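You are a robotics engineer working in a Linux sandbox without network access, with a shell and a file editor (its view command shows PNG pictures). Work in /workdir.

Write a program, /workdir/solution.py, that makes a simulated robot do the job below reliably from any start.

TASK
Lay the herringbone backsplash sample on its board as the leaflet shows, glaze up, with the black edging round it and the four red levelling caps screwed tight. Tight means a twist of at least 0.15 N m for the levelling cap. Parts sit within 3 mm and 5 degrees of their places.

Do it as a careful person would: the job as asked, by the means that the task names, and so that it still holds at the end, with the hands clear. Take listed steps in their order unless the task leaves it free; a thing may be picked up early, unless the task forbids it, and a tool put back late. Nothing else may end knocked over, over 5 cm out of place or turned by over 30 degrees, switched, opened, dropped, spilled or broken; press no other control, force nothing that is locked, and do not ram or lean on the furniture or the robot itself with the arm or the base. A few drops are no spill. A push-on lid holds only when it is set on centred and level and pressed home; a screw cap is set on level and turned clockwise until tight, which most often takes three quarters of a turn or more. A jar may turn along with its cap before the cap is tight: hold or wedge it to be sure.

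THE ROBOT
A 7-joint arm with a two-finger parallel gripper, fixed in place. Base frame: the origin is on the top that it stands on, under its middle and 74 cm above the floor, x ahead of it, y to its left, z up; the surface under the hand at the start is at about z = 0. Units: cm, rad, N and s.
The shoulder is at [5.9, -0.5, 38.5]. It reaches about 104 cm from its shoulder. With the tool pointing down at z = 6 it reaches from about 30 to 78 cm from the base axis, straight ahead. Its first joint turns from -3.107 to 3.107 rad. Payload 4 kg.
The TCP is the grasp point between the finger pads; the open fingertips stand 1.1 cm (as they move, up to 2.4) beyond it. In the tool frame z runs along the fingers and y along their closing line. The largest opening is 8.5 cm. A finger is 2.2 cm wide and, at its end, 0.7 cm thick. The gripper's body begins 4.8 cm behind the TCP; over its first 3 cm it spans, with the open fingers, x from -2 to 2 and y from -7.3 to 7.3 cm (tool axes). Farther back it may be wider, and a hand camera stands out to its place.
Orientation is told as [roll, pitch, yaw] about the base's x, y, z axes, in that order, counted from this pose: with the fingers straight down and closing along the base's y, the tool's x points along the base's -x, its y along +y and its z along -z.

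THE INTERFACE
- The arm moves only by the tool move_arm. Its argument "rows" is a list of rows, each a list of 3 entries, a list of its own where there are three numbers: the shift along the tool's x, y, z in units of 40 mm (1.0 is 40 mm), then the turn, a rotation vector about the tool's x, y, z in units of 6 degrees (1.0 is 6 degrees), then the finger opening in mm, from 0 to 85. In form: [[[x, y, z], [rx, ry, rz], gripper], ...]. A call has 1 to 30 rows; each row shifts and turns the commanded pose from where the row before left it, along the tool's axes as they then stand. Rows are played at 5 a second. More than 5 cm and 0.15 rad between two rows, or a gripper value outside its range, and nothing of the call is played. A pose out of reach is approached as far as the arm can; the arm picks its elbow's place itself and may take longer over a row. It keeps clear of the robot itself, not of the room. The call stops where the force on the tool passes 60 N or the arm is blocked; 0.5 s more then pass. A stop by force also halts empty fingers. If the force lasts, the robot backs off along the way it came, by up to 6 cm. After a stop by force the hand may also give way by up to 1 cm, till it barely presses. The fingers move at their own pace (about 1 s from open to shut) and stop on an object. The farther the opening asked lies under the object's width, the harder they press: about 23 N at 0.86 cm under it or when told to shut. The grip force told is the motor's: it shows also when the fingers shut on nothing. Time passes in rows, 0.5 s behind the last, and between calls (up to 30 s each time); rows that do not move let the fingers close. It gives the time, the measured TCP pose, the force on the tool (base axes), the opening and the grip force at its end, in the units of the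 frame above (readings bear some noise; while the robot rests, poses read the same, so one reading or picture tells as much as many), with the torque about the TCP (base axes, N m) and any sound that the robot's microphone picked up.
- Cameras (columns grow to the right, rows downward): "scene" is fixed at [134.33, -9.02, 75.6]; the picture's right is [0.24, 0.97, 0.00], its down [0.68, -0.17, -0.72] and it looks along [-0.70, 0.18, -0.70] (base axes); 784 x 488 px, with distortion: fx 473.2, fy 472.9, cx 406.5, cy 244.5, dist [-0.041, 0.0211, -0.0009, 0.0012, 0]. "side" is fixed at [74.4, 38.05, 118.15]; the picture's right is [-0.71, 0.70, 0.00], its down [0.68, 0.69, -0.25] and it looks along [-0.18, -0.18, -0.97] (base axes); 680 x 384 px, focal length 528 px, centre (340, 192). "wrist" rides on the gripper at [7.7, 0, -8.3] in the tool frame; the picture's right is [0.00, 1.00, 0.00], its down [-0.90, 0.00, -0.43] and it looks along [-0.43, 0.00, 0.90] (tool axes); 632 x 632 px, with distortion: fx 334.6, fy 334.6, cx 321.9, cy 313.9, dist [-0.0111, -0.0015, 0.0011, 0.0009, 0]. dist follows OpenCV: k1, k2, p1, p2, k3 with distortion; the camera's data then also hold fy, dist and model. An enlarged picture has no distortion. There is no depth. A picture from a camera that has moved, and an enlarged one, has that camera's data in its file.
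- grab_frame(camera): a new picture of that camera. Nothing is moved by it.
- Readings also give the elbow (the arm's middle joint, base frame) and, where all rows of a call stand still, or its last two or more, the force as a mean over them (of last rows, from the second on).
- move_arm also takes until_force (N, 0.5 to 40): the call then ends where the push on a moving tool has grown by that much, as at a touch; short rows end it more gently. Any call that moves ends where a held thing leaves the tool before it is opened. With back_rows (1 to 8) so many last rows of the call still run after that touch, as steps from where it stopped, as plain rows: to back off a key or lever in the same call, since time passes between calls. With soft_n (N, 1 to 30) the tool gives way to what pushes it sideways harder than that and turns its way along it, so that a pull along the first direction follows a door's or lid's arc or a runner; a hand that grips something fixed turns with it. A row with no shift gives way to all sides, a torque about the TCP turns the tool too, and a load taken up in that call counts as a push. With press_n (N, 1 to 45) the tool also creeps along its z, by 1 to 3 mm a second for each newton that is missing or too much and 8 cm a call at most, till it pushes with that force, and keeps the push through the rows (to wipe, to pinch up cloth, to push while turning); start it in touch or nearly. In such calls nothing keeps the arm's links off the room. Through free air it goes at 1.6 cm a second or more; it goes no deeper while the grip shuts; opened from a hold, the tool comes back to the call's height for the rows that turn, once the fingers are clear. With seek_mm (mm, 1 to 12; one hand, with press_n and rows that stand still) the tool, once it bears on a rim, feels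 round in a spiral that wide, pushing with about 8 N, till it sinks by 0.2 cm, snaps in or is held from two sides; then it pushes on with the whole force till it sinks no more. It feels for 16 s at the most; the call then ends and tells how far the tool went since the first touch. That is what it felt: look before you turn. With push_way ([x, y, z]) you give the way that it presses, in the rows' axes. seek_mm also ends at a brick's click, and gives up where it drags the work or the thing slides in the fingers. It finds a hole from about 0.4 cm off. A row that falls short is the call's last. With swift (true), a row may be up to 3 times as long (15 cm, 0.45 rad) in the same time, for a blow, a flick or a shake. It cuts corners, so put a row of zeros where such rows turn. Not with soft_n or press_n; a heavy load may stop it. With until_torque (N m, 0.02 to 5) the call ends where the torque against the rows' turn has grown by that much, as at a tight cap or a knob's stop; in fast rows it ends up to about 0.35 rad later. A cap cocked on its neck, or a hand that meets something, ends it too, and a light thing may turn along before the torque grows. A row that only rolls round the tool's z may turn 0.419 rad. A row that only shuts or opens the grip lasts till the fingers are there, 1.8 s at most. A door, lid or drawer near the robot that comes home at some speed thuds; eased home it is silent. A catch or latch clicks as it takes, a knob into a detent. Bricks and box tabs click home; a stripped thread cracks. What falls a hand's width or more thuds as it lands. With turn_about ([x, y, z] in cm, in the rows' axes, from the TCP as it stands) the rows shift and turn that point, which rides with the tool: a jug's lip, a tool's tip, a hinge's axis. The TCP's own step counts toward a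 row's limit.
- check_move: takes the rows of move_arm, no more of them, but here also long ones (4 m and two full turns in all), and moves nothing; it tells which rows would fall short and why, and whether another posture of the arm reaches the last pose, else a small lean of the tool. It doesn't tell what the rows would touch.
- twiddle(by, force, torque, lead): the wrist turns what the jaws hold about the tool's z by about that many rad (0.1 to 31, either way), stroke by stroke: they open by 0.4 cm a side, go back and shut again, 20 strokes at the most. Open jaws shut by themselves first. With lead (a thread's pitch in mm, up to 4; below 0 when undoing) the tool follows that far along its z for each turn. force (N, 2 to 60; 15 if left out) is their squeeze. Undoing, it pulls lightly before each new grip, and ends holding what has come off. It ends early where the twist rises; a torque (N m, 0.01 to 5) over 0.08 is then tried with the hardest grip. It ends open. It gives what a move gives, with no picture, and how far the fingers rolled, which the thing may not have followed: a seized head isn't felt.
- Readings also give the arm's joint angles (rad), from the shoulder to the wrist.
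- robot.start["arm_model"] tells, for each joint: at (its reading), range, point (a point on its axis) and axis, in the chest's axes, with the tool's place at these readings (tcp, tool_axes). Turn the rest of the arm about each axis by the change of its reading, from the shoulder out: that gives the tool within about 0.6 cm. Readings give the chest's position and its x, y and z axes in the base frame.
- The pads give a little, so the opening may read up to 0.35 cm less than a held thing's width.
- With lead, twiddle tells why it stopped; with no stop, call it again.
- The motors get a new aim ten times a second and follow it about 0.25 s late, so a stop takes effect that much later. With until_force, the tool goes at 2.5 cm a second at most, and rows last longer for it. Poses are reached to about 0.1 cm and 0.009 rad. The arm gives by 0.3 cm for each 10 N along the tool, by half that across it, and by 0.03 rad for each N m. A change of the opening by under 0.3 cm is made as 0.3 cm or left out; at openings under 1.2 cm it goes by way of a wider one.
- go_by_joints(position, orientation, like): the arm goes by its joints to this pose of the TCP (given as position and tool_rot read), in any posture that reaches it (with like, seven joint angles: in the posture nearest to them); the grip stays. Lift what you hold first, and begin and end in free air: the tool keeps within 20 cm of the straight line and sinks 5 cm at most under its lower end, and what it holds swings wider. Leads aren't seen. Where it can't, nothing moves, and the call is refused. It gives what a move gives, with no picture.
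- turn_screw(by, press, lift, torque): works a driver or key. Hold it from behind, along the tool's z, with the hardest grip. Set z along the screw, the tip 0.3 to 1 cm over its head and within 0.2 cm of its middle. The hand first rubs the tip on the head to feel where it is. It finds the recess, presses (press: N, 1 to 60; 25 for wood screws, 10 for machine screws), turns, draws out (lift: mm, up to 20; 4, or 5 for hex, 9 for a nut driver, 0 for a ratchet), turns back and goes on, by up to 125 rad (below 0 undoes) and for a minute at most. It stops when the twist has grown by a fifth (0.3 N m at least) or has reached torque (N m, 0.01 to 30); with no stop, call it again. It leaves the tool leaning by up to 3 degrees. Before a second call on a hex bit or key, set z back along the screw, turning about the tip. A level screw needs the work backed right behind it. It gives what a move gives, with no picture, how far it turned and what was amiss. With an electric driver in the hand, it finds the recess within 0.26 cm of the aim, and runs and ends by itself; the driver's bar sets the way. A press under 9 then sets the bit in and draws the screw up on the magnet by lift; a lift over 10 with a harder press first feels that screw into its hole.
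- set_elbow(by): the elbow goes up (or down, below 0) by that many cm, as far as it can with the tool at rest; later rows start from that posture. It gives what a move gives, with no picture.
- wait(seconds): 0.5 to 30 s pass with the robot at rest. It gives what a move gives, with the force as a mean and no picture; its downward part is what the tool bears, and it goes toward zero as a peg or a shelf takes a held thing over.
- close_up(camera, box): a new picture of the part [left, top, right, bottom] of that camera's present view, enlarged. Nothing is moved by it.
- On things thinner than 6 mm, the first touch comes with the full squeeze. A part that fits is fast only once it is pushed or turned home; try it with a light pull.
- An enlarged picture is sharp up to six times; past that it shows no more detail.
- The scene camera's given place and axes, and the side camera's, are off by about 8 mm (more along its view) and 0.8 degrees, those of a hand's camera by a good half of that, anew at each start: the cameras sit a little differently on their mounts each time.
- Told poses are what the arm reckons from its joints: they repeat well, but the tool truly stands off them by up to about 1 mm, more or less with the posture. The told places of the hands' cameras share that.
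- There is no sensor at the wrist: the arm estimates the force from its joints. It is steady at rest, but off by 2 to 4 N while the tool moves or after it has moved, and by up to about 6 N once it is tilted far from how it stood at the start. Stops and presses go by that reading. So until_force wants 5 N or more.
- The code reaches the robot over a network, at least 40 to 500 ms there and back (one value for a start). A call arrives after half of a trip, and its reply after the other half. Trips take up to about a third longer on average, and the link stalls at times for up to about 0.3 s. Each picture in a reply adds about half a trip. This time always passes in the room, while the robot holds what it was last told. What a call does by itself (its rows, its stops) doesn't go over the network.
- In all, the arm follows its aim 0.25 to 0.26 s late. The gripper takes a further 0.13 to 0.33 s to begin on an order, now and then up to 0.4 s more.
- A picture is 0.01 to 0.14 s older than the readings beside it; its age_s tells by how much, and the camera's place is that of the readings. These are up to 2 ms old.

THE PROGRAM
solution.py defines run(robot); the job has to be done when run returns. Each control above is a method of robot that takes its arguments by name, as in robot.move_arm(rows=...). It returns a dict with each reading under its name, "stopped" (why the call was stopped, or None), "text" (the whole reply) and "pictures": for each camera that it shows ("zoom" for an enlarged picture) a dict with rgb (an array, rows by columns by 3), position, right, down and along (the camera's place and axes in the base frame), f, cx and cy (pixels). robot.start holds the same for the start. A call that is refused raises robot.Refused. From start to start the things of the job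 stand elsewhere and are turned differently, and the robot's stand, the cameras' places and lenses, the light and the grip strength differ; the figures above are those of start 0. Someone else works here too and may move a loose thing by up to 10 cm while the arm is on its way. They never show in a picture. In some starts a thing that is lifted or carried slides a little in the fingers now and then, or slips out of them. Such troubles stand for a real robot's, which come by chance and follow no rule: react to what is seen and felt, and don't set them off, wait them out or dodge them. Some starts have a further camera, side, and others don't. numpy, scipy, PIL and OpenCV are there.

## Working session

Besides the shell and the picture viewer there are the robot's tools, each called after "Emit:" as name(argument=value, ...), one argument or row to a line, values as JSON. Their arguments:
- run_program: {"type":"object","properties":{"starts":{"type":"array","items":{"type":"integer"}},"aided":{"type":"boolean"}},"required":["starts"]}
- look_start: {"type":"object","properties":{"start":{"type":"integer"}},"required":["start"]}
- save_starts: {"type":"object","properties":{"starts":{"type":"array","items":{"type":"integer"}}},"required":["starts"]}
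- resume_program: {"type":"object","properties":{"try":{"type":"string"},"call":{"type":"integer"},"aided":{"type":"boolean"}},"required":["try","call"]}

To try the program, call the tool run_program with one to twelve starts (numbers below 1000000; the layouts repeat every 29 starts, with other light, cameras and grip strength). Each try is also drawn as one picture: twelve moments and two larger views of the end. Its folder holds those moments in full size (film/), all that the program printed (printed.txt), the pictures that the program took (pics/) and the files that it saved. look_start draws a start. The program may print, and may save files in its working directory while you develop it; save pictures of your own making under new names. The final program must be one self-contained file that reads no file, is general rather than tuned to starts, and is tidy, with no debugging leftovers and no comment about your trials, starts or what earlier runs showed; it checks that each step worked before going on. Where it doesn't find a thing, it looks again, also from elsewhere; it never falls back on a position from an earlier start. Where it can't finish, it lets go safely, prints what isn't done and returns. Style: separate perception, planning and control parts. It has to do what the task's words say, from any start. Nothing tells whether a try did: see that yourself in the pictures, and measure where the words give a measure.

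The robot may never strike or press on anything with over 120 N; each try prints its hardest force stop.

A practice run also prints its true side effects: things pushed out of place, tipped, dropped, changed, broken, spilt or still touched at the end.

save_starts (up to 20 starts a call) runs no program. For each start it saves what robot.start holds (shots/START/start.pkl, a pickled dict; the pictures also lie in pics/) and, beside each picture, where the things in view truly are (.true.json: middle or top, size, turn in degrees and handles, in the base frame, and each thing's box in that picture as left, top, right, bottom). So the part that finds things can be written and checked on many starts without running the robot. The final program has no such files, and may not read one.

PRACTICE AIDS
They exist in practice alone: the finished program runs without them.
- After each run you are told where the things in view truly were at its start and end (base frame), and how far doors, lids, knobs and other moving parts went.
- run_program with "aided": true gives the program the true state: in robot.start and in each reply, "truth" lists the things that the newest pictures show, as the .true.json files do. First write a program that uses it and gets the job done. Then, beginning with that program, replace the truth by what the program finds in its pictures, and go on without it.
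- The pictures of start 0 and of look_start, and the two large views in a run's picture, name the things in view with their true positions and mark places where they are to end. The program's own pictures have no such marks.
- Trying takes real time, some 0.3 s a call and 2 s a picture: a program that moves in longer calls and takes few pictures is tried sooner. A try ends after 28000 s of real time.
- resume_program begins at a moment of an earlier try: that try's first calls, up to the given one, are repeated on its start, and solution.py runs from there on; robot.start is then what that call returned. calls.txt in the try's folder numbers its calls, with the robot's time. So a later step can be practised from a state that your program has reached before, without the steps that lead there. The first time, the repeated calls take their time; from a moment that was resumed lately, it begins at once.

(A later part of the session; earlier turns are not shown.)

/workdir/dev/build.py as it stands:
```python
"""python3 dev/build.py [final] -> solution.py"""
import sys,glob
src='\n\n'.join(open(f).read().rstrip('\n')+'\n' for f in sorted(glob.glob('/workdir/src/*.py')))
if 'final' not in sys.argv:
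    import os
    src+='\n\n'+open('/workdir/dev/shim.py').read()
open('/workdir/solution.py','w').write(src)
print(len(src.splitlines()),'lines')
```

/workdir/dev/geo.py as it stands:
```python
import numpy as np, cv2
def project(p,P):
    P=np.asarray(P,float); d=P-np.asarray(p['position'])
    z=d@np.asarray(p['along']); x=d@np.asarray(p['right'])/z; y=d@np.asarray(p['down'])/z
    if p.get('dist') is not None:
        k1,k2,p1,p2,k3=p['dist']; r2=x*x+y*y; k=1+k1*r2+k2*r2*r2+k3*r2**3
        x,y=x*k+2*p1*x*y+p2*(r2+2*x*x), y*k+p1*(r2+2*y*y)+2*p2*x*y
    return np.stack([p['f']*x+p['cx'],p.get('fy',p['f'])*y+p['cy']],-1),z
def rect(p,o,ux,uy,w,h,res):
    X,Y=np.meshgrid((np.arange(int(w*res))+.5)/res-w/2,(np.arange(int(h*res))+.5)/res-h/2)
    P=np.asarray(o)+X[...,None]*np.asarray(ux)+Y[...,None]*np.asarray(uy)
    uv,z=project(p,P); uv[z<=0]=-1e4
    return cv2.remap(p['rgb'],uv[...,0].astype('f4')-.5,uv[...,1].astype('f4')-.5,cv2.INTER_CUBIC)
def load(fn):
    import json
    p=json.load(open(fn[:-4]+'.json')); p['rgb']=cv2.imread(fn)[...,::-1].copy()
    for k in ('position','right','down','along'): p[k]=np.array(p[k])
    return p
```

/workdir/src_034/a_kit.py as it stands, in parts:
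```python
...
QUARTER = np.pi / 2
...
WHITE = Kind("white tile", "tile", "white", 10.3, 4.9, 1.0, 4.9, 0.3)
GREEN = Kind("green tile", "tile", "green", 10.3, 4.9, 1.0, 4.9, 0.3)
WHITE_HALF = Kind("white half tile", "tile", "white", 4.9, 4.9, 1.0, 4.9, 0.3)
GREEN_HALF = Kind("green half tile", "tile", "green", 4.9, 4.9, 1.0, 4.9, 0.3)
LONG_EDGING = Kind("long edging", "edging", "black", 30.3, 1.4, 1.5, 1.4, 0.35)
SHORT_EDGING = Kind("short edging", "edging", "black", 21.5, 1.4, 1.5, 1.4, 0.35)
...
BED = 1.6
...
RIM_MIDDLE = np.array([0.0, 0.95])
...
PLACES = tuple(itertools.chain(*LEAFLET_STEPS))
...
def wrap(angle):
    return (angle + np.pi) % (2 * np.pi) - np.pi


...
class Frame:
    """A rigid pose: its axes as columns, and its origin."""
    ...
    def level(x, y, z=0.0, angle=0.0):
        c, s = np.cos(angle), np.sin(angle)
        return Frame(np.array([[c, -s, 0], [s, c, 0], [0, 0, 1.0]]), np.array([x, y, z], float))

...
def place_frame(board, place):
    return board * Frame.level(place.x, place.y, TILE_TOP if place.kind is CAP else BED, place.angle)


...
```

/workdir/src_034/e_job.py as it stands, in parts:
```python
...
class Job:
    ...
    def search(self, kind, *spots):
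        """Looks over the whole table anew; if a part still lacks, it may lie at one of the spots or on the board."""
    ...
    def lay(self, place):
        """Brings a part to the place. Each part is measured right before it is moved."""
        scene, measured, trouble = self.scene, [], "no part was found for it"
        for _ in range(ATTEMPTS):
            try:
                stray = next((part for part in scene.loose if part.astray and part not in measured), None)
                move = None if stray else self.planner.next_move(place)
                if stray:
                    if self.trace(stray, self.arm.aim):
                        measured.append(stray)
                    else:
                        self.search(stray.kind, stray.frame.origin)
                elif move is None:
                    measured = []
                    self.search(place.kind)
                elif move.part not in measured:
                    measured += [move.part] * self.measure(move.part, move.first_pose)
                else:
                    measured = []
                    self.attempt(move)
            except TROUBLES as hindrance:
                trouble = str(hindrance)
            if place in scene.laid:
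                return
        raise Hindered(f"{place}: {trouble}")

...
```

```bash
cd /workdir; grep -E "measure_roll ->|FAKED|DROP|left the tool|^ *!|next_move|find_stray|touch ->|> search" runs/034_start2908/log.txt | cut -c1-150 | head -70; cp -r src src_034; rm dev/extra.py; python3 dev/build.py final; awk 'length>120{print FILENAME": "FNR": "length}' solution.py; python3 -m pyflakes solution.py 2>&1 | head
```

```text
 = next_move  -> LAY long edging(75.58 21.86 -0.00|132.0) hold<2.10 -0.00 2.77 h-3.14 p-0.00 r0.00> o2.8 -> (38.33 -4.01 1.60|-135.4) c5.2 
 = next_move  -> LAY long edging(75.48 21.80 0.00|131.7) hold<2.10 -0.00 2.77 h-3.14 p-0.00 r0.00> o2.8 -> (38.33 -4.01 1.60|-135.4) c5.2 
  DROP at <74.16 23.35 7.25 h-0.84 p-0.00 r0.00>
 ! carry staged drop
  = find_stray  -> (75.46 21.83 0.00|131.6) 
  = measure_roll -> 0.000 
 = next_move  -> LAY long edging(75.46 21.83 0.00|131.6) hold<2.10 -0.00 2.77 h-3.14 p-0.00 r0.00> o2.8 -> (38.33 -4.01 1.60|-135.4) c5.2 
  DROP at <55.42 9.13 7.99 h-0.03 p0.00 r0.00>
 ! carry staged drop
  = find_stray  -> (57.73 10.62 -0.00|-0.3) 
  = measure_roll -> -1.571 
 = next_move  -> SHIFT long edging(57.73 10.62 0.00|-0.3)* hold<0.00 0.83 3.05 h0.00 p-0.00 r-0.35> o3.1 -> (67.55 28.32 0.61|-30.3 lean1.050) c75.0 
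  = find_stray  -> (67.02 27.28 0.00|149.8) 
  = measure_roll -> 0.000 
 = next_move  -> LAY long edging(67.02 27.28 0.00|149.8) hold<0.00 0.00 2.77 h-3.14 p-0.00 r0.00> o2.8 -> (38.33 -4.01 1.60|-135.4) c1.8 
   = touch -> 0.487 
   = touch -> 0.097 
    = touch -> 0.487 
   = touch -> -0.023 
   = touch -> -0.023 
 = next_move  -> LAY short edging(76.42 9.85 -0.00|136.6) hold<0.00 0.00 2.77 h-3.14 p-0.00 r0.00> o2.4 -> (36.07 -22.16 1.60|134.6) c2.3 
 = next_move  -> LAY short edging(76.44 9.92 0.00|136.3) hold<0.00 0.00 2.77 h-3.14 p-0.00 r0.00> o2.4 -> (36.07 -22.16 1.60|134.6) c2.3 
  DROP at <42.10 -17.32 8.02 h-0.79 p0.00 r-0.00>
 ! carry staged drop
  = find_stray  -> (42.04 -17.20 2.88|134.5 lean0.015) 
 = next_move  -> SHIFT short edging(42.05 -17.20 2.88|134.5)* hold<0.00 0.00 2.77 h-3.14 p-0.00 r0.00> o3.1 -> (32.05 -27.20 0.00|134.5) c64.5 
  = find_stray  -> (32.13 -27.14 0.00|134.7) 
  = measure_roll -> 0.000 
 = next_move  -> LAY short edging(32.15 -27.14 0.00|134.7) hold<0.00 0.00 2.77 h-3.14 p-0.00 r0.00> o2.8 -> (36.07 -22.16 1.60|134.6) c0.3 
   = touch -> -0.033 
   = touch -> -0.023 
 = next_move  -> LAY short edging(76.76 14.32 -0.00|134.6) hold<0.00 0.00 2.77 h-3.14 p-0.00 r0.00> o2.8 -> (56.51 -2.01 1.60|134.6) c1.7 
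 = next_move  -> LAY short edging(76.80 14.21 -0.00|134.4) hold<0.00 0.00 2.77 h-3.14 p-0.00 r0.00> o2.8 -> (56.51 -2.01 1.60|134.6) c1.7 
  DROP at <57.58 -0.91 7.88 h-0.80 p-0.00 r-0.00>
 ! carry staged drop
  = find_stray  -> (60.58 2.14 0.00|134.1) 
  = measure_roll -> -1.571 
 = next_move  -> SHIFT short edging(60.58 2.14 0.00|134.1)* hold<0.00 0.83 3.05 h3.14 p-0.00 r0.35> o3.1 -> (70.34 28.39 0.61|-135.9 lean1.050) c91.3 
  = find_stray  -> (69.68 29.21 0.00|43.6) 
  = measure_roll -> 0.000 
 = next_move  -> LAY short edging(69.66 29.27 -0.00|43.7) hold<0.00 0.00 2.77 h0.00 p-0.00 r0.00> o2.8 -> (56.51 -2.01 1.60|-45.4) c1.1 
   = touch -> -0.023 
   = touch -> -0.063 
2345 lines
python3.13: No module named pyflakes
```

```bash
cd /workdir && python3 - <<'E'
p='src/e_job.py'; s=open(p).read()
a='''                elif move is None:
                    measured = []
'''
b='''                elif move is None:
                    measured, trouble = [], "no part was found that could be brought there"
'''
assert s.count(a)==1; s=s.replace(a,b)
a='scene, measured, trouble = self.scene, [], "no part was found for it"'
assert s.count(a)==1; s=s.replace(a,'scene, measured, trouble = self.scene, [], "too many attempts were needed"')
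open(p,'w').write(s)
E
python3 dev/build.py final; python3 - <<'E'
import ast,re,collections
s=open('/workdir/solution.py').read(); t=ast.parse(s)
uses=collections.Counter()
for n in ast.walk(t):
    if isinstance(n,ast.Name) and isinstance(n.ctx,ast.Load): uses[n.id]+=1
    if isinstance(n,ast.Attribute) and isinstance(n.ctx,ast.Load): uses[n.attr]+=1
for n in ast.walk(t):
    if isinstance(n,(ast.FunctionDef,ast.ClassDef)) and not uses[n.name] and not n.name.startswith('__'): print('unused def',n.name)
    if isinstance(n,(ast.Import,ast.ImportFrom)):
        for a in n.names:
            if not uses[a.asname or a.name]: print('unused import',a.name)
    if isinstance(n,ast.Attribute) and isinstance(n.ctx,ast.Store) and not uses[n.attr]: print('unused attr',n.attr)
    if isinstance(n,ast.FunctionDef):
        loads={m.id for m in ast.walk(n) if isinstance(m,ast.Name) and isinstance(m.ctx,ast.Load)}
        for m in ast.walk(n):
            if isinstance(m,ast.Name) and isinstance(m.ctx,ast.Store) and m.id not in loads and m.id!='_': print('unused local',n.name,m.id)
        for a in n.args.args:
            if a.arg not in loads and a.arg!='self': print('unused arg',n.name,a.arg)
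for n in t.body:
    if isinstance(n,ast.Assign):
        for m in ast.walk(n):
            if isinstance(m,ast.Name) and isinstance(m.ctx,ast.Store) and not uses[m.id]: print('unused const',m.id)
print([l for l in s.split('\n') if re.search(r'\bopen\(|pickle|truth|print\(|trial|earlier run|debug|TODO',l)])
print(len(s.split('\n')), max(map(len,s.split('\n'))))
E
tail -15 solution.py
```

```text
2345 lines
unused def run
['        print(f"Stopped: {trouble}")', '        print(f"Not done: {place}")']
2346 120

    def undone(self):
        return [place for place in PLACES if self.scene is None or place not in self.scene.laid]


def run(robot):
    job = Job(robot)
    try:
        job.survey()
        job.work()
    except TROUBLES as trouble:
        print(f"Stopped: {trouble}")
    job.withdraw()
    for place in job.undone():
        print(f"Not done: {place}")
```

Emit:
run_program(
  starts=[2921,2922,2923,2924,2925],
)

```text
start 2921: the program ran to its end; ended at 1342 s after 448 calls; force stops 0; side effects: none; picture: runs/035_start2921/film.png
truly, at the start (base frame, cm): tile sample board middle [48.3, 24.5, 2.1], turned 134.0 degrees; white half tile middle [37.2, 46.7, 0.5], turned 128.0 degrees; white tile middle [74.7, 17.1, 0.5], turned 121.0 degrees; white tile middle [84.2, 7.8, 0.5], turned 134.0 degrees; white tile middle [69.3, 10.6, 0.5], turned 126.0 degrees; white tile middle [76.3, -8.2, 0.5], turned -131.0 degrees; white half tile middle [31.6, 41.7, 0.5], turned -123.0 degrees; green tile middle [64.4, 5.2, 0.5], turned 137.0 degrees; green half tile middle [25.5, 35.4, 0.5], turned 46.0 degrees; green tile middle [90.8, -1.2, 0.5], turned -153.0 degrees; green tile middle [59.6, -5.1, 0.5], turned 39.0 degrees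; green half tile middle [14.2, 30.4, 0.5], turned -70.0 degrees; green tile middle [50.8, -19.5, 0.5], turned -139.0 degrees; short black edging middle [15.6, 44.9, 0.8], turned 127.0 degrees; short black edging middle [13.7, 50.8, 0.8], turned 132.0 degrees; long black edging middle [15.3, 59.5, 0.8], turned 134.0 degrees
truly, at the end (base frame, cm): tile sample board middle [48.4, 24.5, 2.1], turned 134.0 degrees; white half tile middle [43.2, 19.5, 2.1], turned 134.0 degrees; white tile middle [48.9, 17.4, 2.1], turned -136.0 degrees; white tile middle [41.6, 32.9, 2.1], turned -136.0 degrees; white tile middle [49.2, 32.8, 2.1], turned -135.0 degrees; white tile middle [56.5, 17.3, 2.1], turned -136.0 degrees; white half tile middle [54.9, 30.7, 2.1], turned -136.0 degrees; green tile middle [52.8, 25.1, 2.1], turned 134.0 degrees; green half tile middle [47.4, 38.5, 2.1], turned 44.0 degrees; green tile middle [37.5, 25.3, 2.1], turned 135.0 degrees; green tile middle [60.4, 24.9, 2.1], turned -46.0 degrees; green half tile middle [50.8, 11.7, 2.1], turned -137.0 degrees; green tile middle [45.3, 25.2, 2.1], turned 134.0 degrees; short black edging middle [38.7, 35.3, 2.4], turned 134.0 degrees; short black edging middle [59.0, 14.6, 2.4], turned 134.0 degrees; long black edging middle [40.6, 16.9, 2.4], turned 44.0 degrees

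start 2922: the program ran to its end; ended at 1358 s after 488 calls; force stops 0; side effects: none; picture: runs/035_start2922/film.png
truly, at the start (base frame, cm): tile sample board middle [57.6, 20.2, 2.1], turned 132.0 degrees; white half tile middle [61.9, 40.9, 0.5], turned -52.0 degrees; white tile middle [86.8, 15.3, 0.5], turned 136.0 degrees; white tile middle [99.1, -0.9, 0.5], turned 172.0 degrees; white tile middle [80.3, 8.5, 0.5], turned 132.0 degrees; white tile middle [63.4, -26.8, 0.5], turned 148.0 degrees; white half tile middle [47.8, 43.9, 0.5], turned 112.0 degrees; green tile middle [75.8, 2.6, 0.5], turned 135.0 degrees; green half tile middle [20.0, 31.3, 0.5], turned -81.0 degrees; green tile middle [85.0, -12.4, 0.5], turned 62.0 degrees; green tile middle [67.9, -3.2, 0.5], turned 137.0 degrees; green half tile middle [33.1, 32.0, 0.5], turned 159.0 degrees; green tile middle [64.7, -11.2, 0.5], turned -59.0 degrees; short black edging middle [27.8, 62.3, 0.8], turned -31.0 degrees; short black edging middle [42.9, 48.4, 0.8], turned 132.0 degrees; long black edging middle [26.5, 52.8, 0.8], turned 135.0 degrees
truly, at the end (base frame, cm): tile sample board middle [57.7, 20.2, 2.1], turned 132.0 degrees; white half tile middle [64.5, 26.2, 2.1], turned -48.0 degrees; white tile middle [51.1, 28.9, 2.1], turned -138.0 degrees; white tile middle [58.0, 13.2, 2.1], turned -138.0 degrees; white tile middle [58.8, 28.5, 2.1], turned -138.0 degrees; white tile middle [65.6, 12.8, 2.1], turned -138.0 degrees; white half tile middle [52.3, 15.4, 2.1], turned 131.0 degrees; green tile middle [62.2, 20.6, 2.1], turned 132.0 degrees; green half tile middle [59.5, 7.4, 2.1], turned -137.0 degrees; green tile middle [47.0, 21.5, 2.1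], turned -48.0 degrees; green tile middle [69.8, 20.2, 2.1], turned 132.0 degrees; green half tile middle [57.2, 34.2, 2.1], turned 132.0 degrees; green tile middle [54.5, 21.0, 2.1], turned -49.0 degrees; short black edging middle [48.6, 31.4, 2.4], turned -48.0 degrees; short black edging middle [67.9, 9.9, 2.4], turned 132.0 degrees; long black edging middle [49.6, 13.0, 2.4], turned 42.0 degrees

start 2923: the program ran to its end; ended at 1312 s after 462 calls; force stops 0; side effects: none; picture: runs/035_start2923/film.png
truly, at the start (base frame, cm): tile sample board middle [49.5, 28.1, 2.1], turned 122.0 degrees; white half tile middle [40.2, 51.3, 0.5], turned 130.0 degrees; white tile middle [77.0, 16.1, 0.5], turned 138.0 degrees; white tile middle [85.4, 5.4, 0.5], turned -61.0 degrees; white tile middle [70.4, 11.6, 0.5], turned 136.0 degrees; white tile middle [77.8, 1.4, 0.5], turned 135.0 degrees; white half tile middle [32.3, 47.5, 0.5], turned 131.0 degrees; green tile middle [62.3, 4.4, 0.5], turned 155.0 degrees; green half tile middle [28.5, 39.1, 0.5], turned 133.0 degrees; green tile middle [75.1, -11.9, 0.5], turned 129.0 degrees; green tile middle [51.0, -13.6, 0.5], turned -83.0 degrees; green half tile middle [22.1, 33.9, 0.5], turned 129.0 degrees; green tile middle [64.1, -23.6, 0.5], turned 63.0 degrees; short black edging middle [20.8, 51.3, 0.8], turned 136.0 degrees; short black edging middle [12.7, 53.9, 0.8], turned 144.0 degrees; long black edging middle [12.4, 63.7, 0.8], turned -54.0 degrees
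truly, at the end (base frame, cm): tile sample board middle [49.5, 28.1, 2.1], turned 122.0 degrees; white half tile middle [57.3, 32.9, 2.1], turned 32.0 degrees; white tile middle [48.6, 21.1, 2.1], turned -148.0 degrees; white tile middle [44.7, 37.8, 2.1], turned 32.0 degrees; white tile middle [52.1, 36.0, 2.1], turned -149.0 degrees; white tile middle [56.0, 19.4, 2.1], turned -148.0 degrees; white half tile middle [43.4, 24.3, 2.1], turned 122.0 degrees; green tile middle [61.4, 26.0, 2.1], turned 122.0 degrees; green half tile middle [49.2, 15.2, 2.1], turned 31.0 degrees; green tile middle [54.1, 27.7, 2.1], turned 121.0 degrees; green tile middle [46.6, 29.5, 2.1], turned 122.0 degrees; green half tile middle [51.6, 42.0, 2.1], turned 122.0 degrees; green tile middle [39.2, 31.3, 2.1], turned 121.0 degrees; short black edging middle [57.7, 16.1, 2.4], turned 122.0 degrees; short black edging middle [42.5, 40.7, 2.4], turned 122.0 degrees; long black edging middle [40.3, 22.5, 2.4], turned -148.0 degrees

start 2924: the program ran to its end; ended at 1302 s after 450 calls; force stops 0; side effects: none; picture: runs/035_start2924/film.png
truly, at the start (base frame, cm): tile sample board middle [47.9, 28.9, 2.1], turned 44.0 degrees; white half tile middle [41.1, 49.9, 0.5], turned 112.0 degrees; white tile middle [70.7, 19.8, 0.5], turned 151.0 degrees; white tile middle [84.6, 9.8, 0.5], turned -3.0 degrees; white tile middle [58.0, -16.4, 0.5], turned 30.0 degrees; white tile middle [84.6, -5.1, 0.5], turned 131.0 degrees; white half tile middle [27.5, 66.5, 0.5], turned 44.0 degrees; green tile middle [60.9, 1.8, 0.5], turned -103.0 degrees; green half tile middle [27.2, 41.9, 0.5], turned 111.0 degrees; green tile middle [74.4, 3.6, 0.5], turned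 127.0 degrees; green tile middle [49.7, -12.3, 0.5], turned 48.0 degrees; green half tile middle [20.8, 36.6, 0.5], turned 123.0 degrees; green tile middle [72.6, -8.4, 0.5], turned 128.0 degrees; short black edging middle [22.5, 49.9, 0.8], turned 127.0 degrees; short black edging middle [16.2, 52.7, 0.8], turned 139.0 degrees; long black edging middle [13.4, 61.8, 0.8], turned -41.0 degrees
truly, at the end (base frame, cm): tile sample board middle [47.9, 28.9, 2.1], turned 44.0 degrees; white half tile middle [42.8, 34.1, 2.1], turned 134.0 degrees; white tile middle [40.7, 20.7, 2.1], turned 134.0 degrees; white tile middle [40.9, 28.3, 2.1], turned -46.0 degrees; white tile middle [56.2, 28.1, 2.1], turned -46.0 degrees; white tile middle [56.3, 35.8, 2.1], turned 134.0 degrees; white half tile middle [54.2, 22.4, 2.1], turned 45.0 degrees; green tile middle [48.6, 32.0, 2.1], turned -136.0 degrees; green half tile middle [35.1, 26.6, 2.1], turned 134.0 degrees; green tile middle [48.5, 24.5, 2.1], turned -136.0 degrees; green tile middle [48.7, 39.7, 2.1], turned 44.0 degrees; green half tile middle [62.0, 29.9, 2.1], turned 134.0 degrees; green tile middle [48.3, 16.8, 2.1], turned -136.0 degrees; short black edging middle [58.7, 38.5, 2.4], turned 44.0 degrees; short black edging middle [37.9, 18.3, 2.4], turned 44.0 degrees; long black edging middle [40.3, 36.7, 2.4], turned -46.0 degrees

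start 2925: the program ran to its end; ended at 1274 s after 489 calls; force stops 0; side effects: none; picture: runs/035_start2925/film.png
truly, at the start (base frame, cm): tile sample board middle [58.1, 20.5, 2.1], turned 139.0 degrees; white half tile middle [68.1, 36.6, 0.5], turned -48.0 degrees; white tile middle [86.0, 11.2, 0.5], turned 128.0 degrees; white tile middle [96.6, -2.2, 0.5], turned 149.0 degrees; white tile middle [78.8, 7.4, 0.5], turned 137.0 degrees; white tile middle [86.2, -6.7, 0.5], turned 127.0 degrees; white half tile middle [41.6, 42.4, 0.5], turned 72.0 degrees; green tile middle [75.1, 0.0, 0.5], turned 136.0 degrees; green half tile middle [51.0, 46.4, 0.5], turned 122.0 degrees; green tile middle [54.5, -18.9, 0.5], turned 3.0 degrees; green tile middle [68.9, -8.3, 0.5], turned 121.0 degrees; green half tile middle [35.7, 31.5, 0.5], turned -115.0 degrees; green tile middle [74.9, -22.3, 0.5], turned -135.0 degrees; short black edging middle [33.4, 45.3, 0.8], turned 128.0 degrees; short black edging middle [27.4, 50.5, 0.8], turned 137.0 degrees; long black edging middle [27.9, 55.9, 0.8], turned 135.0 degrees
truly, at the end (base frame, cm): tile sample board middle [58.1, 20.5, 2.1], turned 139.0 degrees; white half tile middle [64.1, 27.3, 2.1], turned -41.0 degrees; white tile middle [50.6, 28.3, 2.1], turned -132.0 degrees; white tile middle [59.2, 13.6, 2.1], turned -131.0 degrees; white tile middle [66.9, 14.2, 2.1], turned -131.0 degrees; white tile middle [58.2, 28.9, 2.1], turned -131.0 degrees; white half tile middle [53.5, 15.1, 2.1], turned 49.0 degrees; green tile middle [70.2, 22.0, 2.1], turned 139.0 degrees; green half tile middle [56.0, 34.4, 2.1], turned 139.0 degrees; green tile middle [62.5, 21.5, 2.1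], turned -41.0 degrees; green tile middle [54.9, 20.9, 2.1], turned 139.0 degrees; green half tile middle [61.5, 8.1, 2.1], turned -131.0 degrees; green tile middle [47.3, 20.5, 2.1], turned 139.0 degrees; short black edging middle [47.7, 30.6, 2.4], turned 139.0 degrees; short black edging middle [69.5, 11.6, 2.4], turned 139.0 degrees; long black edging middle [51.0, 12.4, 2.4], turned 49.0 degrees
```

```bash
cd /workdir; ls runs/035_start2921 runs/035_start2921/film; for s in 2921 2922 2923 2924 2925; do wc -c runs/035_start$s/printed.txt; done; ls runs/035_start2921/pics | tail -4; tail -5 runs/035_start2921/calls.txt
```

```text
runs/035_start2921:
calls.txt
film
film.png
pics
printed.txt
solution.py

runs/035_start2921/film:
00_0s.png
01_34s.png
02_94s.png
03_136s.png
04_195s.png
05_273s.png
06_382s.png
07_528s.png
08_770s.png
09_929s.png
10_1136s.png
11_1342s.png
0 runs/035_start2921/printed.txt
0 runs/035_start2922/printed.txt
0 runs/035_start2923/printed.txt
0 runs/035_start2924/printed.txt
0 runs/035_start2925/printed.txt
500_wrist.json
500_wrist.png
503_wrist.json
503_wrist.png
444 1337.8 s move_arm
445 1338.2 s grab_frame
446 1339.6 s move_arm
447 1340.7 s move_arm
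448 1341.2 s grab_frame
```

```bash
cd /workdir/dev && cat > judge.py <<'E'
# usage: judge.py file ; file lines: "start: board x y yaw; W x y z yaw; ..." pasted from the truth at the end
from lib import *
K={'W':WHITE,'G':GREEN,'w':WHITE_HALF,'g':GREEN_HALF,'S':SHORT_EDGING,'L':LONG_EDGING}
for line in open(sys.argv[1]):
    if not line.strip(): continue
    name,rest=line.split(':'); items=[x.split() for x in rest.split(';')]
    bx,by,ba=map(float,items[0][1:]); board=Frame.level(bx,by,0,np.radians(ba))*Frame.level(*-RIM_MIDDLE)
    used=set(); worst=(0,''); wa=0; wz=0
    for k,x,y,z,a in items[1:]:
        kind=K[k]; p=np.array([float(x),float(y)]); a=np.radians(float(a))+(QUARTER if kind.shape=='edging' else 0)
        d,pl=min(((np.linalg.norm(place_frame(board,q).origin[:2]-p),q) for q in PLACES if q.kind is kind),key=lambda t:t[0]); used.add(pl)
        worst=max(worst,(d,kind.name)); wa=max(wa,np.degrees(np.abs(wrap(a-place_frame(board,pl).angle+kind.turns)).min())); wz=max(wz,abs(float(z)-(BED+kind.height/2)))
    print(name,'places',len(used),'worst %.1f mm (%s), %.0f deg, dz %.1f mm'%(worst[0]*10,worst[1],wa,wz*10))
E
cat > end35.txt <<'E'
2921: b 48.4 24.5 134; w 43.2 19.5 2.1 134; W 48.9 17.4 2.1 -136; W 41.6 32.9 2.1 -136; W 49.2 32.8 2.1 -135; W 56.5 17.3 2.1 -136; w 54.9 30.7 2.1 -136; G 52.8 25.1 2.1 134; g 47.4 38.5 2.1 44; G 37.5 25.3 2.1 135; G 60.4 24.9 2.1 -46; g 50.8 11.7 2.1 -137; G 45.3 25.2 2.1 134; S 38.7 35.3 2.4 134; S 59.0 14.6 2.4 134; L 40.6 16.9 2.4 44
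2922: b 57.7 20.2 132; w 64.5 26.2 2.1 -48; W 51.1 28.9 2.1 -138; W 58.0 13.2 2.1 -138; W 58.8 28.5 2.1 -138; W 65.6 12.8 2.1 -138; w 52.3 15.4 2.1 131; G 62.2 20.6 2.1 132; g 59.5 7.4 2.1 -137; G 47.0 21.5 2.1 -48; G 69.8 20.2 2.1 132; g 57.2 34.2 2.1 132; G 54.5 21.0 2.1 -49; S 48.6 31.4 2.4 -48; S 67.9 9.9 2.4 132; L 49.6 13.0 2.4 42
2923: b 49.5 28.1 122; w 57.3 32.9 2.1 32; W 48.6 21.1 2.1 -148; W 44.7 37.8 2.1 32; W 52.1 36.0 2.1 -149; W 56.0 19.4 2.1 -148; w 43.4 24.3 2.1 122; G 61.4 26.0 2.1 122; g 49.2 15.2 2.1 31; G 54.1 27.7 2.1 121; G 46.6 29.5 2.1 122; g 51.6 42.0 2.1 122; G 39.2 31.3 2.1 121; S 57.7 16.1 2.4 122; S 42.5 40.7 2.4 122; L 40.3 22.5 2.4 -148
2924: b 47.9 28.9 44; w 42.8 34.1 2.1 134; W 40.7 20.7 2.1 134; W 40.9 28.3 2.1 -46; W 56.2 28.1 2.1 -46; W 56.3 35.8 2.1 134; w 54.2 22.4 2.1 45; G 48.6 32.0 2.1 -136; g 35.1 26.6 2.1 134; G 48.5 24.5 2.1 -136; G 48.7 39.7 2.1 44; g 62.0 29.9 2.1 134; G 48.3 16.8 2.1 -136; S 58.7 38.5 2.4 44; S 37.9 18.3 2.4 44; L 40.3 36.7 2.4 -46
2925: b 58.1 20.5 139; w 64.1 27.3 2.1 -41; W 50.6 28.3 2.1 -132; W 59.2 13.6 2.1 -131; W 66.9 14.2 2.1 -131; W 58.2 28.9 2.1 -131; w 53.5 15.1 2.1 49; G 70.2 22.0 2.1 139; g 56.0 34.4 2.1 139; G 62.5 21.5 2.1 -41; G 54.9 20.9 2.1 139; g 61.5 8.1 2.1 -131; G 47.3 20.5 2.1 139; S 47.7 30.6 2.4 139; S 69.5 11.6 2.4 139; L 51.0 12.4 2.4 49
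E
python3 judge.py end35.txt; cat > ends.py <<'E'
import sys,glob,os,cv2,numpy as np
ims=[]
for r in sys.argv[1:]:
    f=sorted(glob.glob(f'/workdir/runs/{r}/pics/*_wrist.png'),key=lambda f:int(os.path.basename(f).split('_')[0]))[-1]
    im=cv2.imread(f)[20:470,90:560].copy(); cv2.putText(im,r[-4:],(5,22),0,0.7,(0,255,255),2); ims.append(im)
while len(ims)%3: ims.append(ims[0]*0)
cv2.imwrite('/workdir/dev/o.png',np.vstack([np.hstack(ims[i:i+3]) for i in range(0,len(ims),3)]))
E
python3 ends.py 035_start292{1,2,3,4,5}
```

```text
2921 places 15 worst 2.1 mm (short edging), 1 deg, dz 0.5 mm
2922 places 15 worst 1.1 mm (green half tile), 1 deg, dz 0.5 mm
2923 places 15 worst 1.6 mm (green half tile), 1 deg, dz 0.5 mm
2924 places 15 worst 1.4 mm (white half tile), 1 deg, dz 0.5 mm
2925 places 15 worst 1.1 mm (green half tile), 1 deg, dz 0.5 mm
```

View /workdir/dev/o.png

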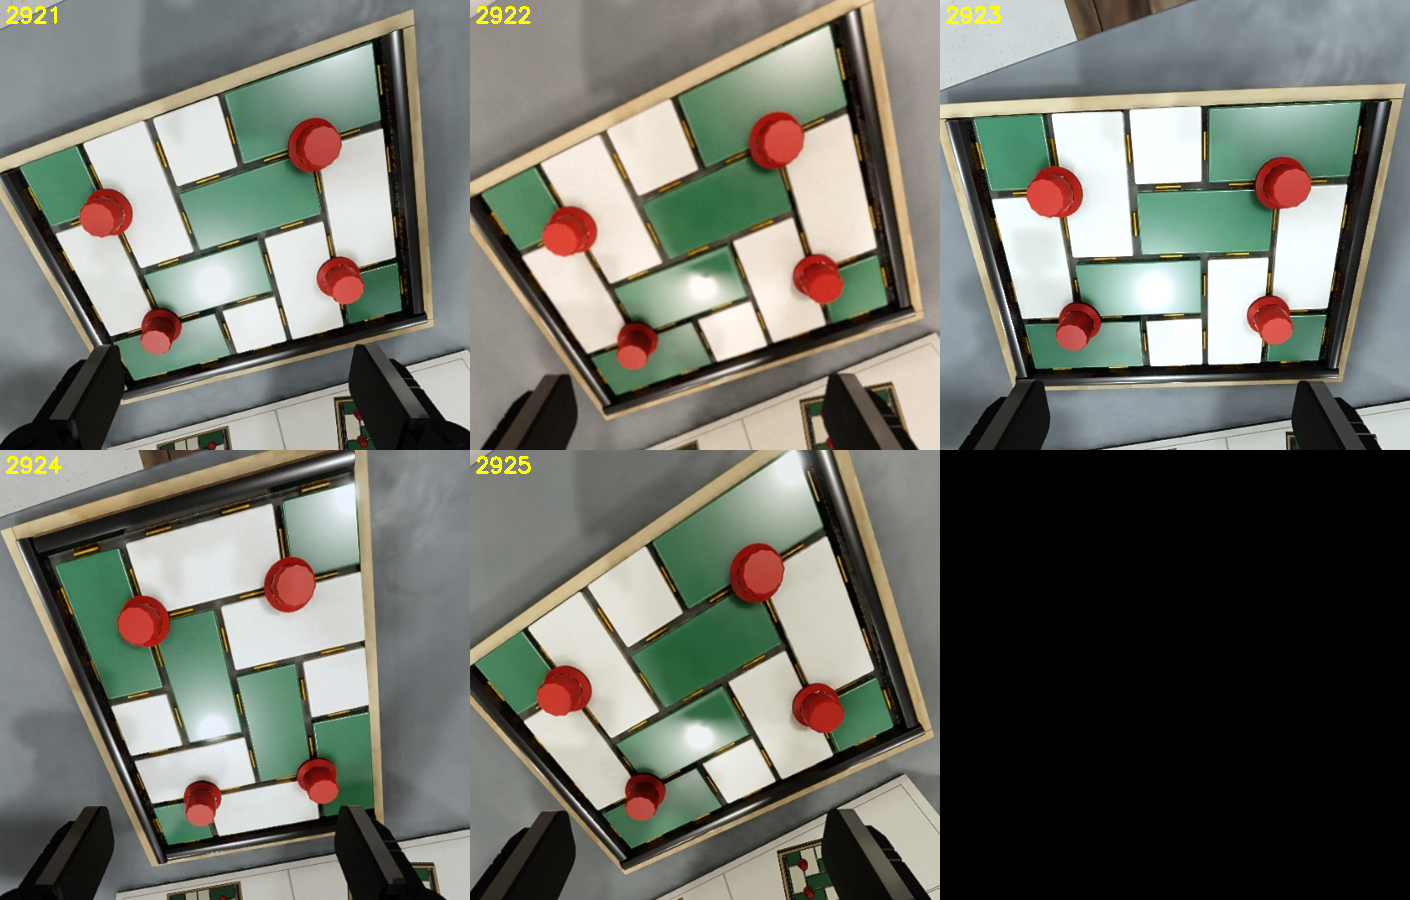

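```bash
cd /workdir; cmp solution.py runs/035_start2921/solution.py && echo same
```

```text
same
```

Emit:
run_program(
  starts=[2926,2927,2928,2900,2901],
)

```text
start 2926: the program ran to its end; ended at 1259 s after 460 calls; force stops 0; side effects: none; picture: runs/036_start2926/film.png
truly, at the start (base frame, cm): tile sample board middle [50.1, 2.8, 2.1], turned 89.0 degrees; white half tile middle [58.7, 25.1, 0.5], turned 111.0 degrees; white tile middle [63.6, -21.0, 0.5], turned 94.0 degrees; white tile middle [64.6, -37.5, 0.5], turned 106.0 degrees; white tile middle [55.6, -21.7, 0.5], turned 93.0 degrees; white tile middle [55.3, -35.4, 0.5], turned 91.0 degrees; white half tile middle [50.1, 25.0, 0.5], turned 89.0 degrees; green tile middle [47.8, -20.5, 0.5], turned 88.0 degrees; green half tile middle [31.8, 35.5, 0.5], turned 119.0 degrees; green tile middle [26.7, -24.2, 0.5], turned -62.0 degrees; green tile middle [40.2, -26.5, 0.5], turned 98.0 degrees; green half tile middle [39.1, 26.2, 0.5], turned 80.0 degrees; green tile middle [28.4, -42.0, 0.5], turned 100.0 degrees; short black edging middle [58.7, 42.7, 0.8], turned 100.0 degrees; short black edging middle [59.5, 52.4, 0.8], turned -90.0 degrees; long black edging middle [30.8, 47.7, 0.8], turned -84.0 degrees
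truly, at the end (base frame, cm): tile sample board middle [50.1, 2.8, 2.1], turned 89.0 degrees; white half tile middle [59.1, 2.6, 2.1], turned 89.0 degrees; white tile middle [51.3, 13.6, 2.1], turned 179.0 degrees; white tile middle [50.8, -8.0, 2.1], turned 178.0 degrees; white tile middle [45.5, -2.5, 2.1], turned 179.0 degrees; white tile middle [56.6, 8.1, 2.1], turned 179.0 degrees; white half tile middle [43.0, 3.0, 2.1], turned 89.0 degrees; green tile middle [43.1, 11.1, 2.1], turned -92.0 degrees; green half tile middle [59.4, 13.4, 2.1], turned 88.0 degrees; green tile middle [58.9, -5.5, 2.1], turned -91.0 degrees; green tile middle [48.4, 5.6, 2.1], turned -91.0 degrees; green half tile middle [42.7, -7.8, 2.1], turned 89.0 degrees; green tile middle [53.7, 0.1, 2.1], turned -91.0 degrees; short black edging middle [50.6, -11.6, 2.4], turned 88.0 degrees; short black edging middle [51.0, 17.3, 2.4], turned -91.0 degrees; long black edging middle [39.2, 3.1, 2.4], turned -1.0 degrees

start 2927: the program ran to its end; ended at 1236 s after 470 calls; force stops 0; side effects: none; picture: runs/036_start2927/film.png
truly, at the start (base frame, cm): tile sample board middle [48.6, 6.4, 2.1], turned 92.0 degrees; white half tile middle [66.7, 34.2, 0.5], turned -104.0 degrees; white tile middle [68.5, -12.0, 0.5], turned -77.0 degrees; white tile middle [65.4, -38.1, 0.5], turned 85.0 degrees; white tile middle [57.8, -20.8, 0.5], turned -125.0 degrees; white tile middle [58.3, -37.0, 0.5], turned 90.0 degrees; white half tile middle [66.0, 15.6, 0.5], turned 97.0 degrees; green tile middle [46.4, -22.4, 0.5], turned 88.0 degrees; green half tile middle [32.2, 35.8, 0.5], turned -175.0 degrees; green tile middle [45.8, -38.7, 0.5], turned 23.0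 degrees; green tile middle [39.0, -23.1, 0.5], turned 81.0 degrees; green half tile middle [40.8, 27.3, 0.5], turned -80.0 degrees; green tile middle [25.9, -35.1, 0.5], turned 179.0 degrees; short black edging middle [52.4, 40.9, 0.8], turned 89.0 degrees; short black edging middle [52.0, 45.5, 0.8], turned 98.0 degrees; long black edging middle [54.1, 53.9, 0.8], turned -98.0 degrees
truly, at the end (base frame, cm): tile sample board middle [48.6, 6.3, 2.1], turned 92.0 degrees; white half tile middle [41.4, 6.0, 2.1], turned -88.0 degrees; white tile middle [44.3, 0.8, 2.1], turned 1.0 degrees; white tile middle [54.7, 12.0, 2.1], turned -177.0 degrees; white tile middle [49.1, 17.2, 2.1], turned -178.0 degrees; white tile middle [49.9, -4.4, 2.1], turned -177.0 degrees; white half tile middle [57.7, 6.7, 2.1], turned 92.0 degrees; green tile middle [52.3, 3.8, 2.1], turned -88.0 degrees; green half tile middle [41.9, -4.7, 2.1], turned -177.0 degrees; green tile middle [57.9, -1.4, 2.1], turned -88.0 degrees; green tile middle [41.1, 14.2, 2.1], turned -87.0 degrees; green half tile middle [57.2, 17.5, 2.1], turned -88.0 degrees; green tile middle [46.7, 9.0, 2.1], turned -87.0 degrees; short black edging middle [48.7, 20.8, 2.4], turned 92.0 degrees; short black edging middle [49.8, -8.0, 2.4], turned 92.0 degrees; long black edging middle [37.8, 5.9, 2.4], turned 2.0 degrees

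start 2928: the program ran to its end; ended at 1415 s after 536 calls; force stops 0; side effects: none; picture: runs/036_start2928/film.png
truly, at the start (base frame, cm): tile sample board middle [55.9, 22.4, 2.1], turned 132.0 degrees; white half tile middle [48.5, 50.1, 0.5], turned 150.0 degrees; white tile middle [85.1, 13.5, 0.5], turned 152.0 degrees; white tile middle [94.8, 4.0, 0.5], turned -21.0 degrees; white tile middle [77.3, 6.4, 0.5], turned 145.0 degrees; white tile middle [90.9, -5.4, 0.5], turned 137.0 degrees; white half tile middle [44.3, 43.3, 0.5], turned 140.0 degrees; green tile middle [69.2, 1.5, 0.5], turned -52.0 degrees; green half tile middle [36.3, 40.2, 0.5], turned 0.0 degrees; green tile middle [82.8, -8.6, 0.5], turned 150.0 degrees; green tile middle [62.9, -12.7, 0.5], turned -70.0 degrees; green half tile middle [30.7, 31.0, 0.5], turned 143.0 degrees; green tile middle [73.6, -23.0, 0.5], turned 31.0 degrees; short black edging middle [35.1, 49.8, 0.8], turned 135.0 degrees; short black edging middle [17.0, 34.7, 0.8], turned 118.0 degrees; long black edging middle [26.7, 54.0, 0.8], turned 135.0 degrees
truly, at the end (base frame, cm): tile sample board middle [55.9, 22.4, 2.1], turned 132.0 degrees; white half tile middle [50.7, 17.6, 2.1], turned 132.0 degrees; white tile middle [57.0, 30.6, 2.1], turned -138.0 degrees; white tile middle [49.3, 31.0, 2.1], turned 42.0 degrees; white tile middle [63.9, 15.1, 2.1], turned -138.0 degrees; white tile middle [56.3, 15.4, 2.1], turned -137.0 degrees; white half tile middle [62.6, 28.5, 2.1], turned 132.0 degrees; green tile middle [68.0, 22.6, 2.1], turned -47.0 degrees; green half tile middle [57.9, 9.6, 2.1], turned -47.0 degrees; green tile middle [45.2, 23.6, 2.1], turned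 132.0 degrees; green tile middle [52.8, 23.2, 2.1], turned -48.0 degrees; green half tile middle [55.3, 36.5, 2.1], turned 132.0 degrees; green tile middle [60.5, 22.9, 2.1], turned -48.0 degrees; short black edging middle [66.2, 12.2, 2.4], turned 132.0 degrees; short black edging middle [46.7, 33.5, 2.4], turned 132.0 degrees; long black edging middle [47.9, 15.1, 2.4], turned 42.0 degrees

start 2900: the program ran to its end; ended at 1269 s after 477 calls; force stops 0; side effects: none; picture: runs/036_start2900/film.png
truly, at the start (base frame, cm): tile sample board middle [53.0, 16.8, 2.1], turned 139.0 degrees; white half tile middle [42.7, 46.8, 0.5], turned -48.0 degrees; white tile middle [84.6, 12.1, 0.5], turned -37.0 degrees; white tile middle [94.7, -3.3, 0.5], turned -30.0 degrees; white tile middle [75.7, 4.0, 0.5], turned 119.0 degrees; white tile middle [86.8, -7.9, 0.5], turned 136.0 degrees; white half tile middle [35.4, 32.6, 0.5], turned -53.0 degrees; green tile middle [69.4, -3.2, 0.5], turned 145.0 degrees; green half tile middle [35.1, 42.9, 0.5], turned -54.0 degrees; green tile middle [82.7, -14.8, 0.5], turned 143.0 degrees; green tile middle [63.9, -11.5, 0.5], turned 145.0 degrees; green half tile middle [26.8, 21.4, 0.5], turned 145.0 degrees; green tile middle [64.6, -26.6, 0.5], turned 125.0 degrees; short black edging middle [29.6, 45.3, 0.8], turned 132.0 degrees; short black edging middle [25.4, 49.6, 0.8], turned 135.0 degrees; long black edging middle [10.3, 44.3, 0.8], turned -58.0 degrees
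truly, at the end (base frame, cm): tile sample board middle [53.0, 16.9, 2.1], turned 139.0 degrees; white half tile middle [59.0, 23.7, 2.1], turned -41.0 degrees; white tile middle [53.1, 25.3, 2.1], turned 49.0 degrees; white tile middle [45.5, 24.7, 2.1], turned 49.0 degrees; white tile middle [61.8, 10.5, 2.1], turned -131.0 degrees; white tile middle [54.1, 9.9, 2.1], turned -131.0 degrees; white half tile middle [48.3, 11.5, 2.1], turned -42.0 degrees; green tile middle [65.0, 18.4, 2.1], turned 140.0 degrees; green half tile middle [50.7, 30.8, 2.1], turned -41.0 degrees; green tile middle [42.1, 16.8, 2.1], turned 139.0 degrees; green tile middle [49.7, 17.3, 2.1], turned 139.0 degrees; green half tile middle [56.4, 4.4, 2.1], turned 138.0 degrees; green tile middle [57.4, 17.9, 2.1], turned 139.0 degrees; short black edging middle [64.3, 7.9, 2.4], turned 139.0 degrees; short black edging middle [42.5, 26.9, 2.4], turned 139.0 degrees; long black edging middle [45.9, 8.7, 2.4], turned -131.0 degrees

start 2901: the program ran to its end; ended at 1470 s after 544 calls; force stops 0; side effects: none; picture: runs/036_start2901/film.png
truly, at the start (base frame, cm): tile sample board middle [55.8, 21.4, 2.1], turned 139.0 degrees; white half tile middle [28.9, 65.1, 0.5], turned 120.0 degrees; white tile middle [83.5, 16.3, 0.5], turned -143.0 degrees; white tile middle [97.7, 2.1, 0.5], turned 47.0 degrees; white tile middle [77.4, 7.4, 0.5], turned 134.0 degrees; white tile middle [86.0, -1.4, 0.5], turned 136.0 degrees; white half tile middle [46.1, 42.1, 0.5], turned 140.0 degrees; green tile middle [71.5, -0.3, 0.5], turned 120.0 degrees; green half tile middle [40.0, 35.7, 0.5], turned 126.0 degrees; green tile middle [83.0, -11.2, 0.5], turned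 120.0 degrees; green tile middle [61.6, -14.9, 0.5], turned -98.0 degrees; green half tile middle [32.8, 31.2, 0.5], turned 105.0 degrees; green tile middle [71.4, -24.1, 0.5], turned -84.0 degrees; short black edging middle [26.4, 40.9, 0.8], turned 140.0 degrees; short black edging middle [29.8, 50.8, 0.8], turned 135.0 degrees; long black edging middle [26.7, 54.0, 0.8], turned 135.0 degrees
truly, at the end (base frame, cm): tile sample board middle [55.8, 21.4, 2.1], turned 139.0 degrees; white half tile middle [51.1, 16.0, 2.1], turned 139.0 degrees; white tile middle [56.9, 14.5, 2.1], turned -131.0 degrees; white tile middle [48.3, 29.2, 2.1], turned 49.0 degrees; white tile middle [64.5, 15.1, 2.1], turned -131.0 degrees; white tile middle [55.9, 29.7, 2.1], turned -131.0 degrees; white half tile middle [61.7, 28.2, 2.1], turned 138.0 degrees; green tile middle [67.8, 22.9, 2.1], turned 139.0 degrees; green half tile middle [53.6, 35.4, 2.1], turned 138.0 degrees; green tile middle [45.0, 21.4, 2.1], turned 139.0 degrees; green tile middle [52.6, 21.8, 2.1], turned -41.0 degrees; green half tile middle [59.2, 9.0, 2.1], turned 139.0 degrees; green tile middle [60.2, 22.4, 2.1], turned -41.0 degrees; short black edging middle [67.1, 12.4, 2.6], turned 139.0 degrees; short black edging middle [45.3, 31.4, 2.4], turned 139.0 degrees; long black edging middle [48.6, 13.3, 2.4], turned 49.0 degrees
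```

```bash
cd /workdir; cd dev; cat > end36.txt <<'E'
2926: b 50.1 2.8 89; w 59.1 2.6 2.1 89; W 51.3 13.6 2.1 179; W 50.8 -8.0 2.1 178; W 45.5 -2.5 2.1 179; W 56.6 8.1 2.1 179; w 43.0 3.0 2.1 89; G 43.1 11.1 2.1 -92; g 59.4 13.4 2.1 88; G 58.9 -5.5 2.1 -91; G 48.4 5.6 2.1 -91; g 42.7 -7.8 2.1 89; G 53.7 0.1 2.1 -91; S 50.6 -11.6 2.4 88; S 51.0 17.3 2.4 -91; L 39.2 3.1 2.4 -1
2927: b 48.6 6.3 92; w 41.4 6.0 2.1 -88; W 44.3 0.8 2.1 1; W 54.7 12.0 2.1 -177; W 49.1 17.2 2.1 -178; W 49.9 -4.4 2.1 -177; w 57.7 6.7 2.1 92; G 52.3 3.8 2.1 -88; g 41.9 -4.7 2.1 -177; G 57.9 -1.4 2.1 -88; G 41.1 14.2 2.1 -87; g 57.2 17.5 2.1 -88; G 46.7 9.0 2.1 -87; S 48.7 20.8 2.4 92; S 49.8 -8.0 2.4 92; L 37.8 5.9 2.4 2
2928: b 55.9 22.4 132; w 50.7 17.6 2.1 132; W 57.0 30.6 2.1 -138; W 49.3 31.0 2.1 42; W 63.9 15.1 2.1 -138; W 56.3 15.4 2.1 -137; w 62.6 28.5 2.1 132; G 68.0 22.6 2.1 -47; g 57.9 9.6 2.1 -47; G 45.2 23.6 2.1 132; G 52.8 23.2 2.1 -48; g 55.3 36.5 2.1 132; G 60.5 22.9 2.1 -48; S 66.2 12.2 2.4 132; S 46.7 33.5 2.4 132; L 47.9 15.1 2.4 42
2900: b 53.0 16.9 139; w 59.0 23.7 2.1 -41; W 53.1 25.3 2.1 49; W 45.5 24.7 2.1 49; W 61.8 10.5 2.1 -131; W 54.1 9.9 2.1 -131; w 48.3 11.5 2.1 -42; G 65.0 18.4 2.1 140; g 50.7 30.8 2.1 -41; G 42.1 16.8 2.1 139; G 49.7 17.3 2.1 139; g 56.4 4.4 2.1 138; G 57.4 17.9 2.1 139; S 64.3 7.9 2.4 139; S 42.5 26.9 2.4 139; L 45.9 8.7 2.4 -131
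2901: b 55.8 21.4 139; w 51.1 16.0 2.1 139; W 56.9 14.5 2.1 -131; W 48.3 29.2 2.1 49; W 64.5 15.1 2.1 -131; W 55.9 29.7 2.1 -131; w 61.7 28.2 2.1 138; G 67.8 22.9 2.1 139; g 53.6 35.4 2.1 138; G 45.0 21.4 2.1 139; G 52.6 21.8 2.1 -41; g 59.2 9.0 2.1 139; G 60.2 22.4 2.1 -41; S 67.1 12.4 2.6 139; S 45.3 31.4 2.4 139; L 48.6 13.3 2.4 49
E
python3 judge.py end36.txt; wc -c ../runs/036_*/printed.txt; python3 ends.py 036_start{2926,2927,2928,2900,2901}
```

```text
2926 places 15 worst 1.5 mm (long edging), 1 deg, dz 0.5 mm
2927 places 15 worst 1.3 mm (short edging), 1 deg, dz 0.5 mm
2928 places 15 worst 1.7 mm (green tile), 1 deg, dz 0.5 mm
2900 places 15 worst 1.2 mm (green tile), 1 deg, dz 0.5 mm
2901 places 15 worst 1.3 mm (long edging), 1 deg, dz 2.5 mm
0 ../runs/036_start2900/printed.txt
0 ../runs/036_start2901/printed.txt
0 ../runs/036_start2926/printed.txt
0 ../runs/036_start2927/printed.txt
0 ../runs/036_start2928/printed.txt
0 total
```

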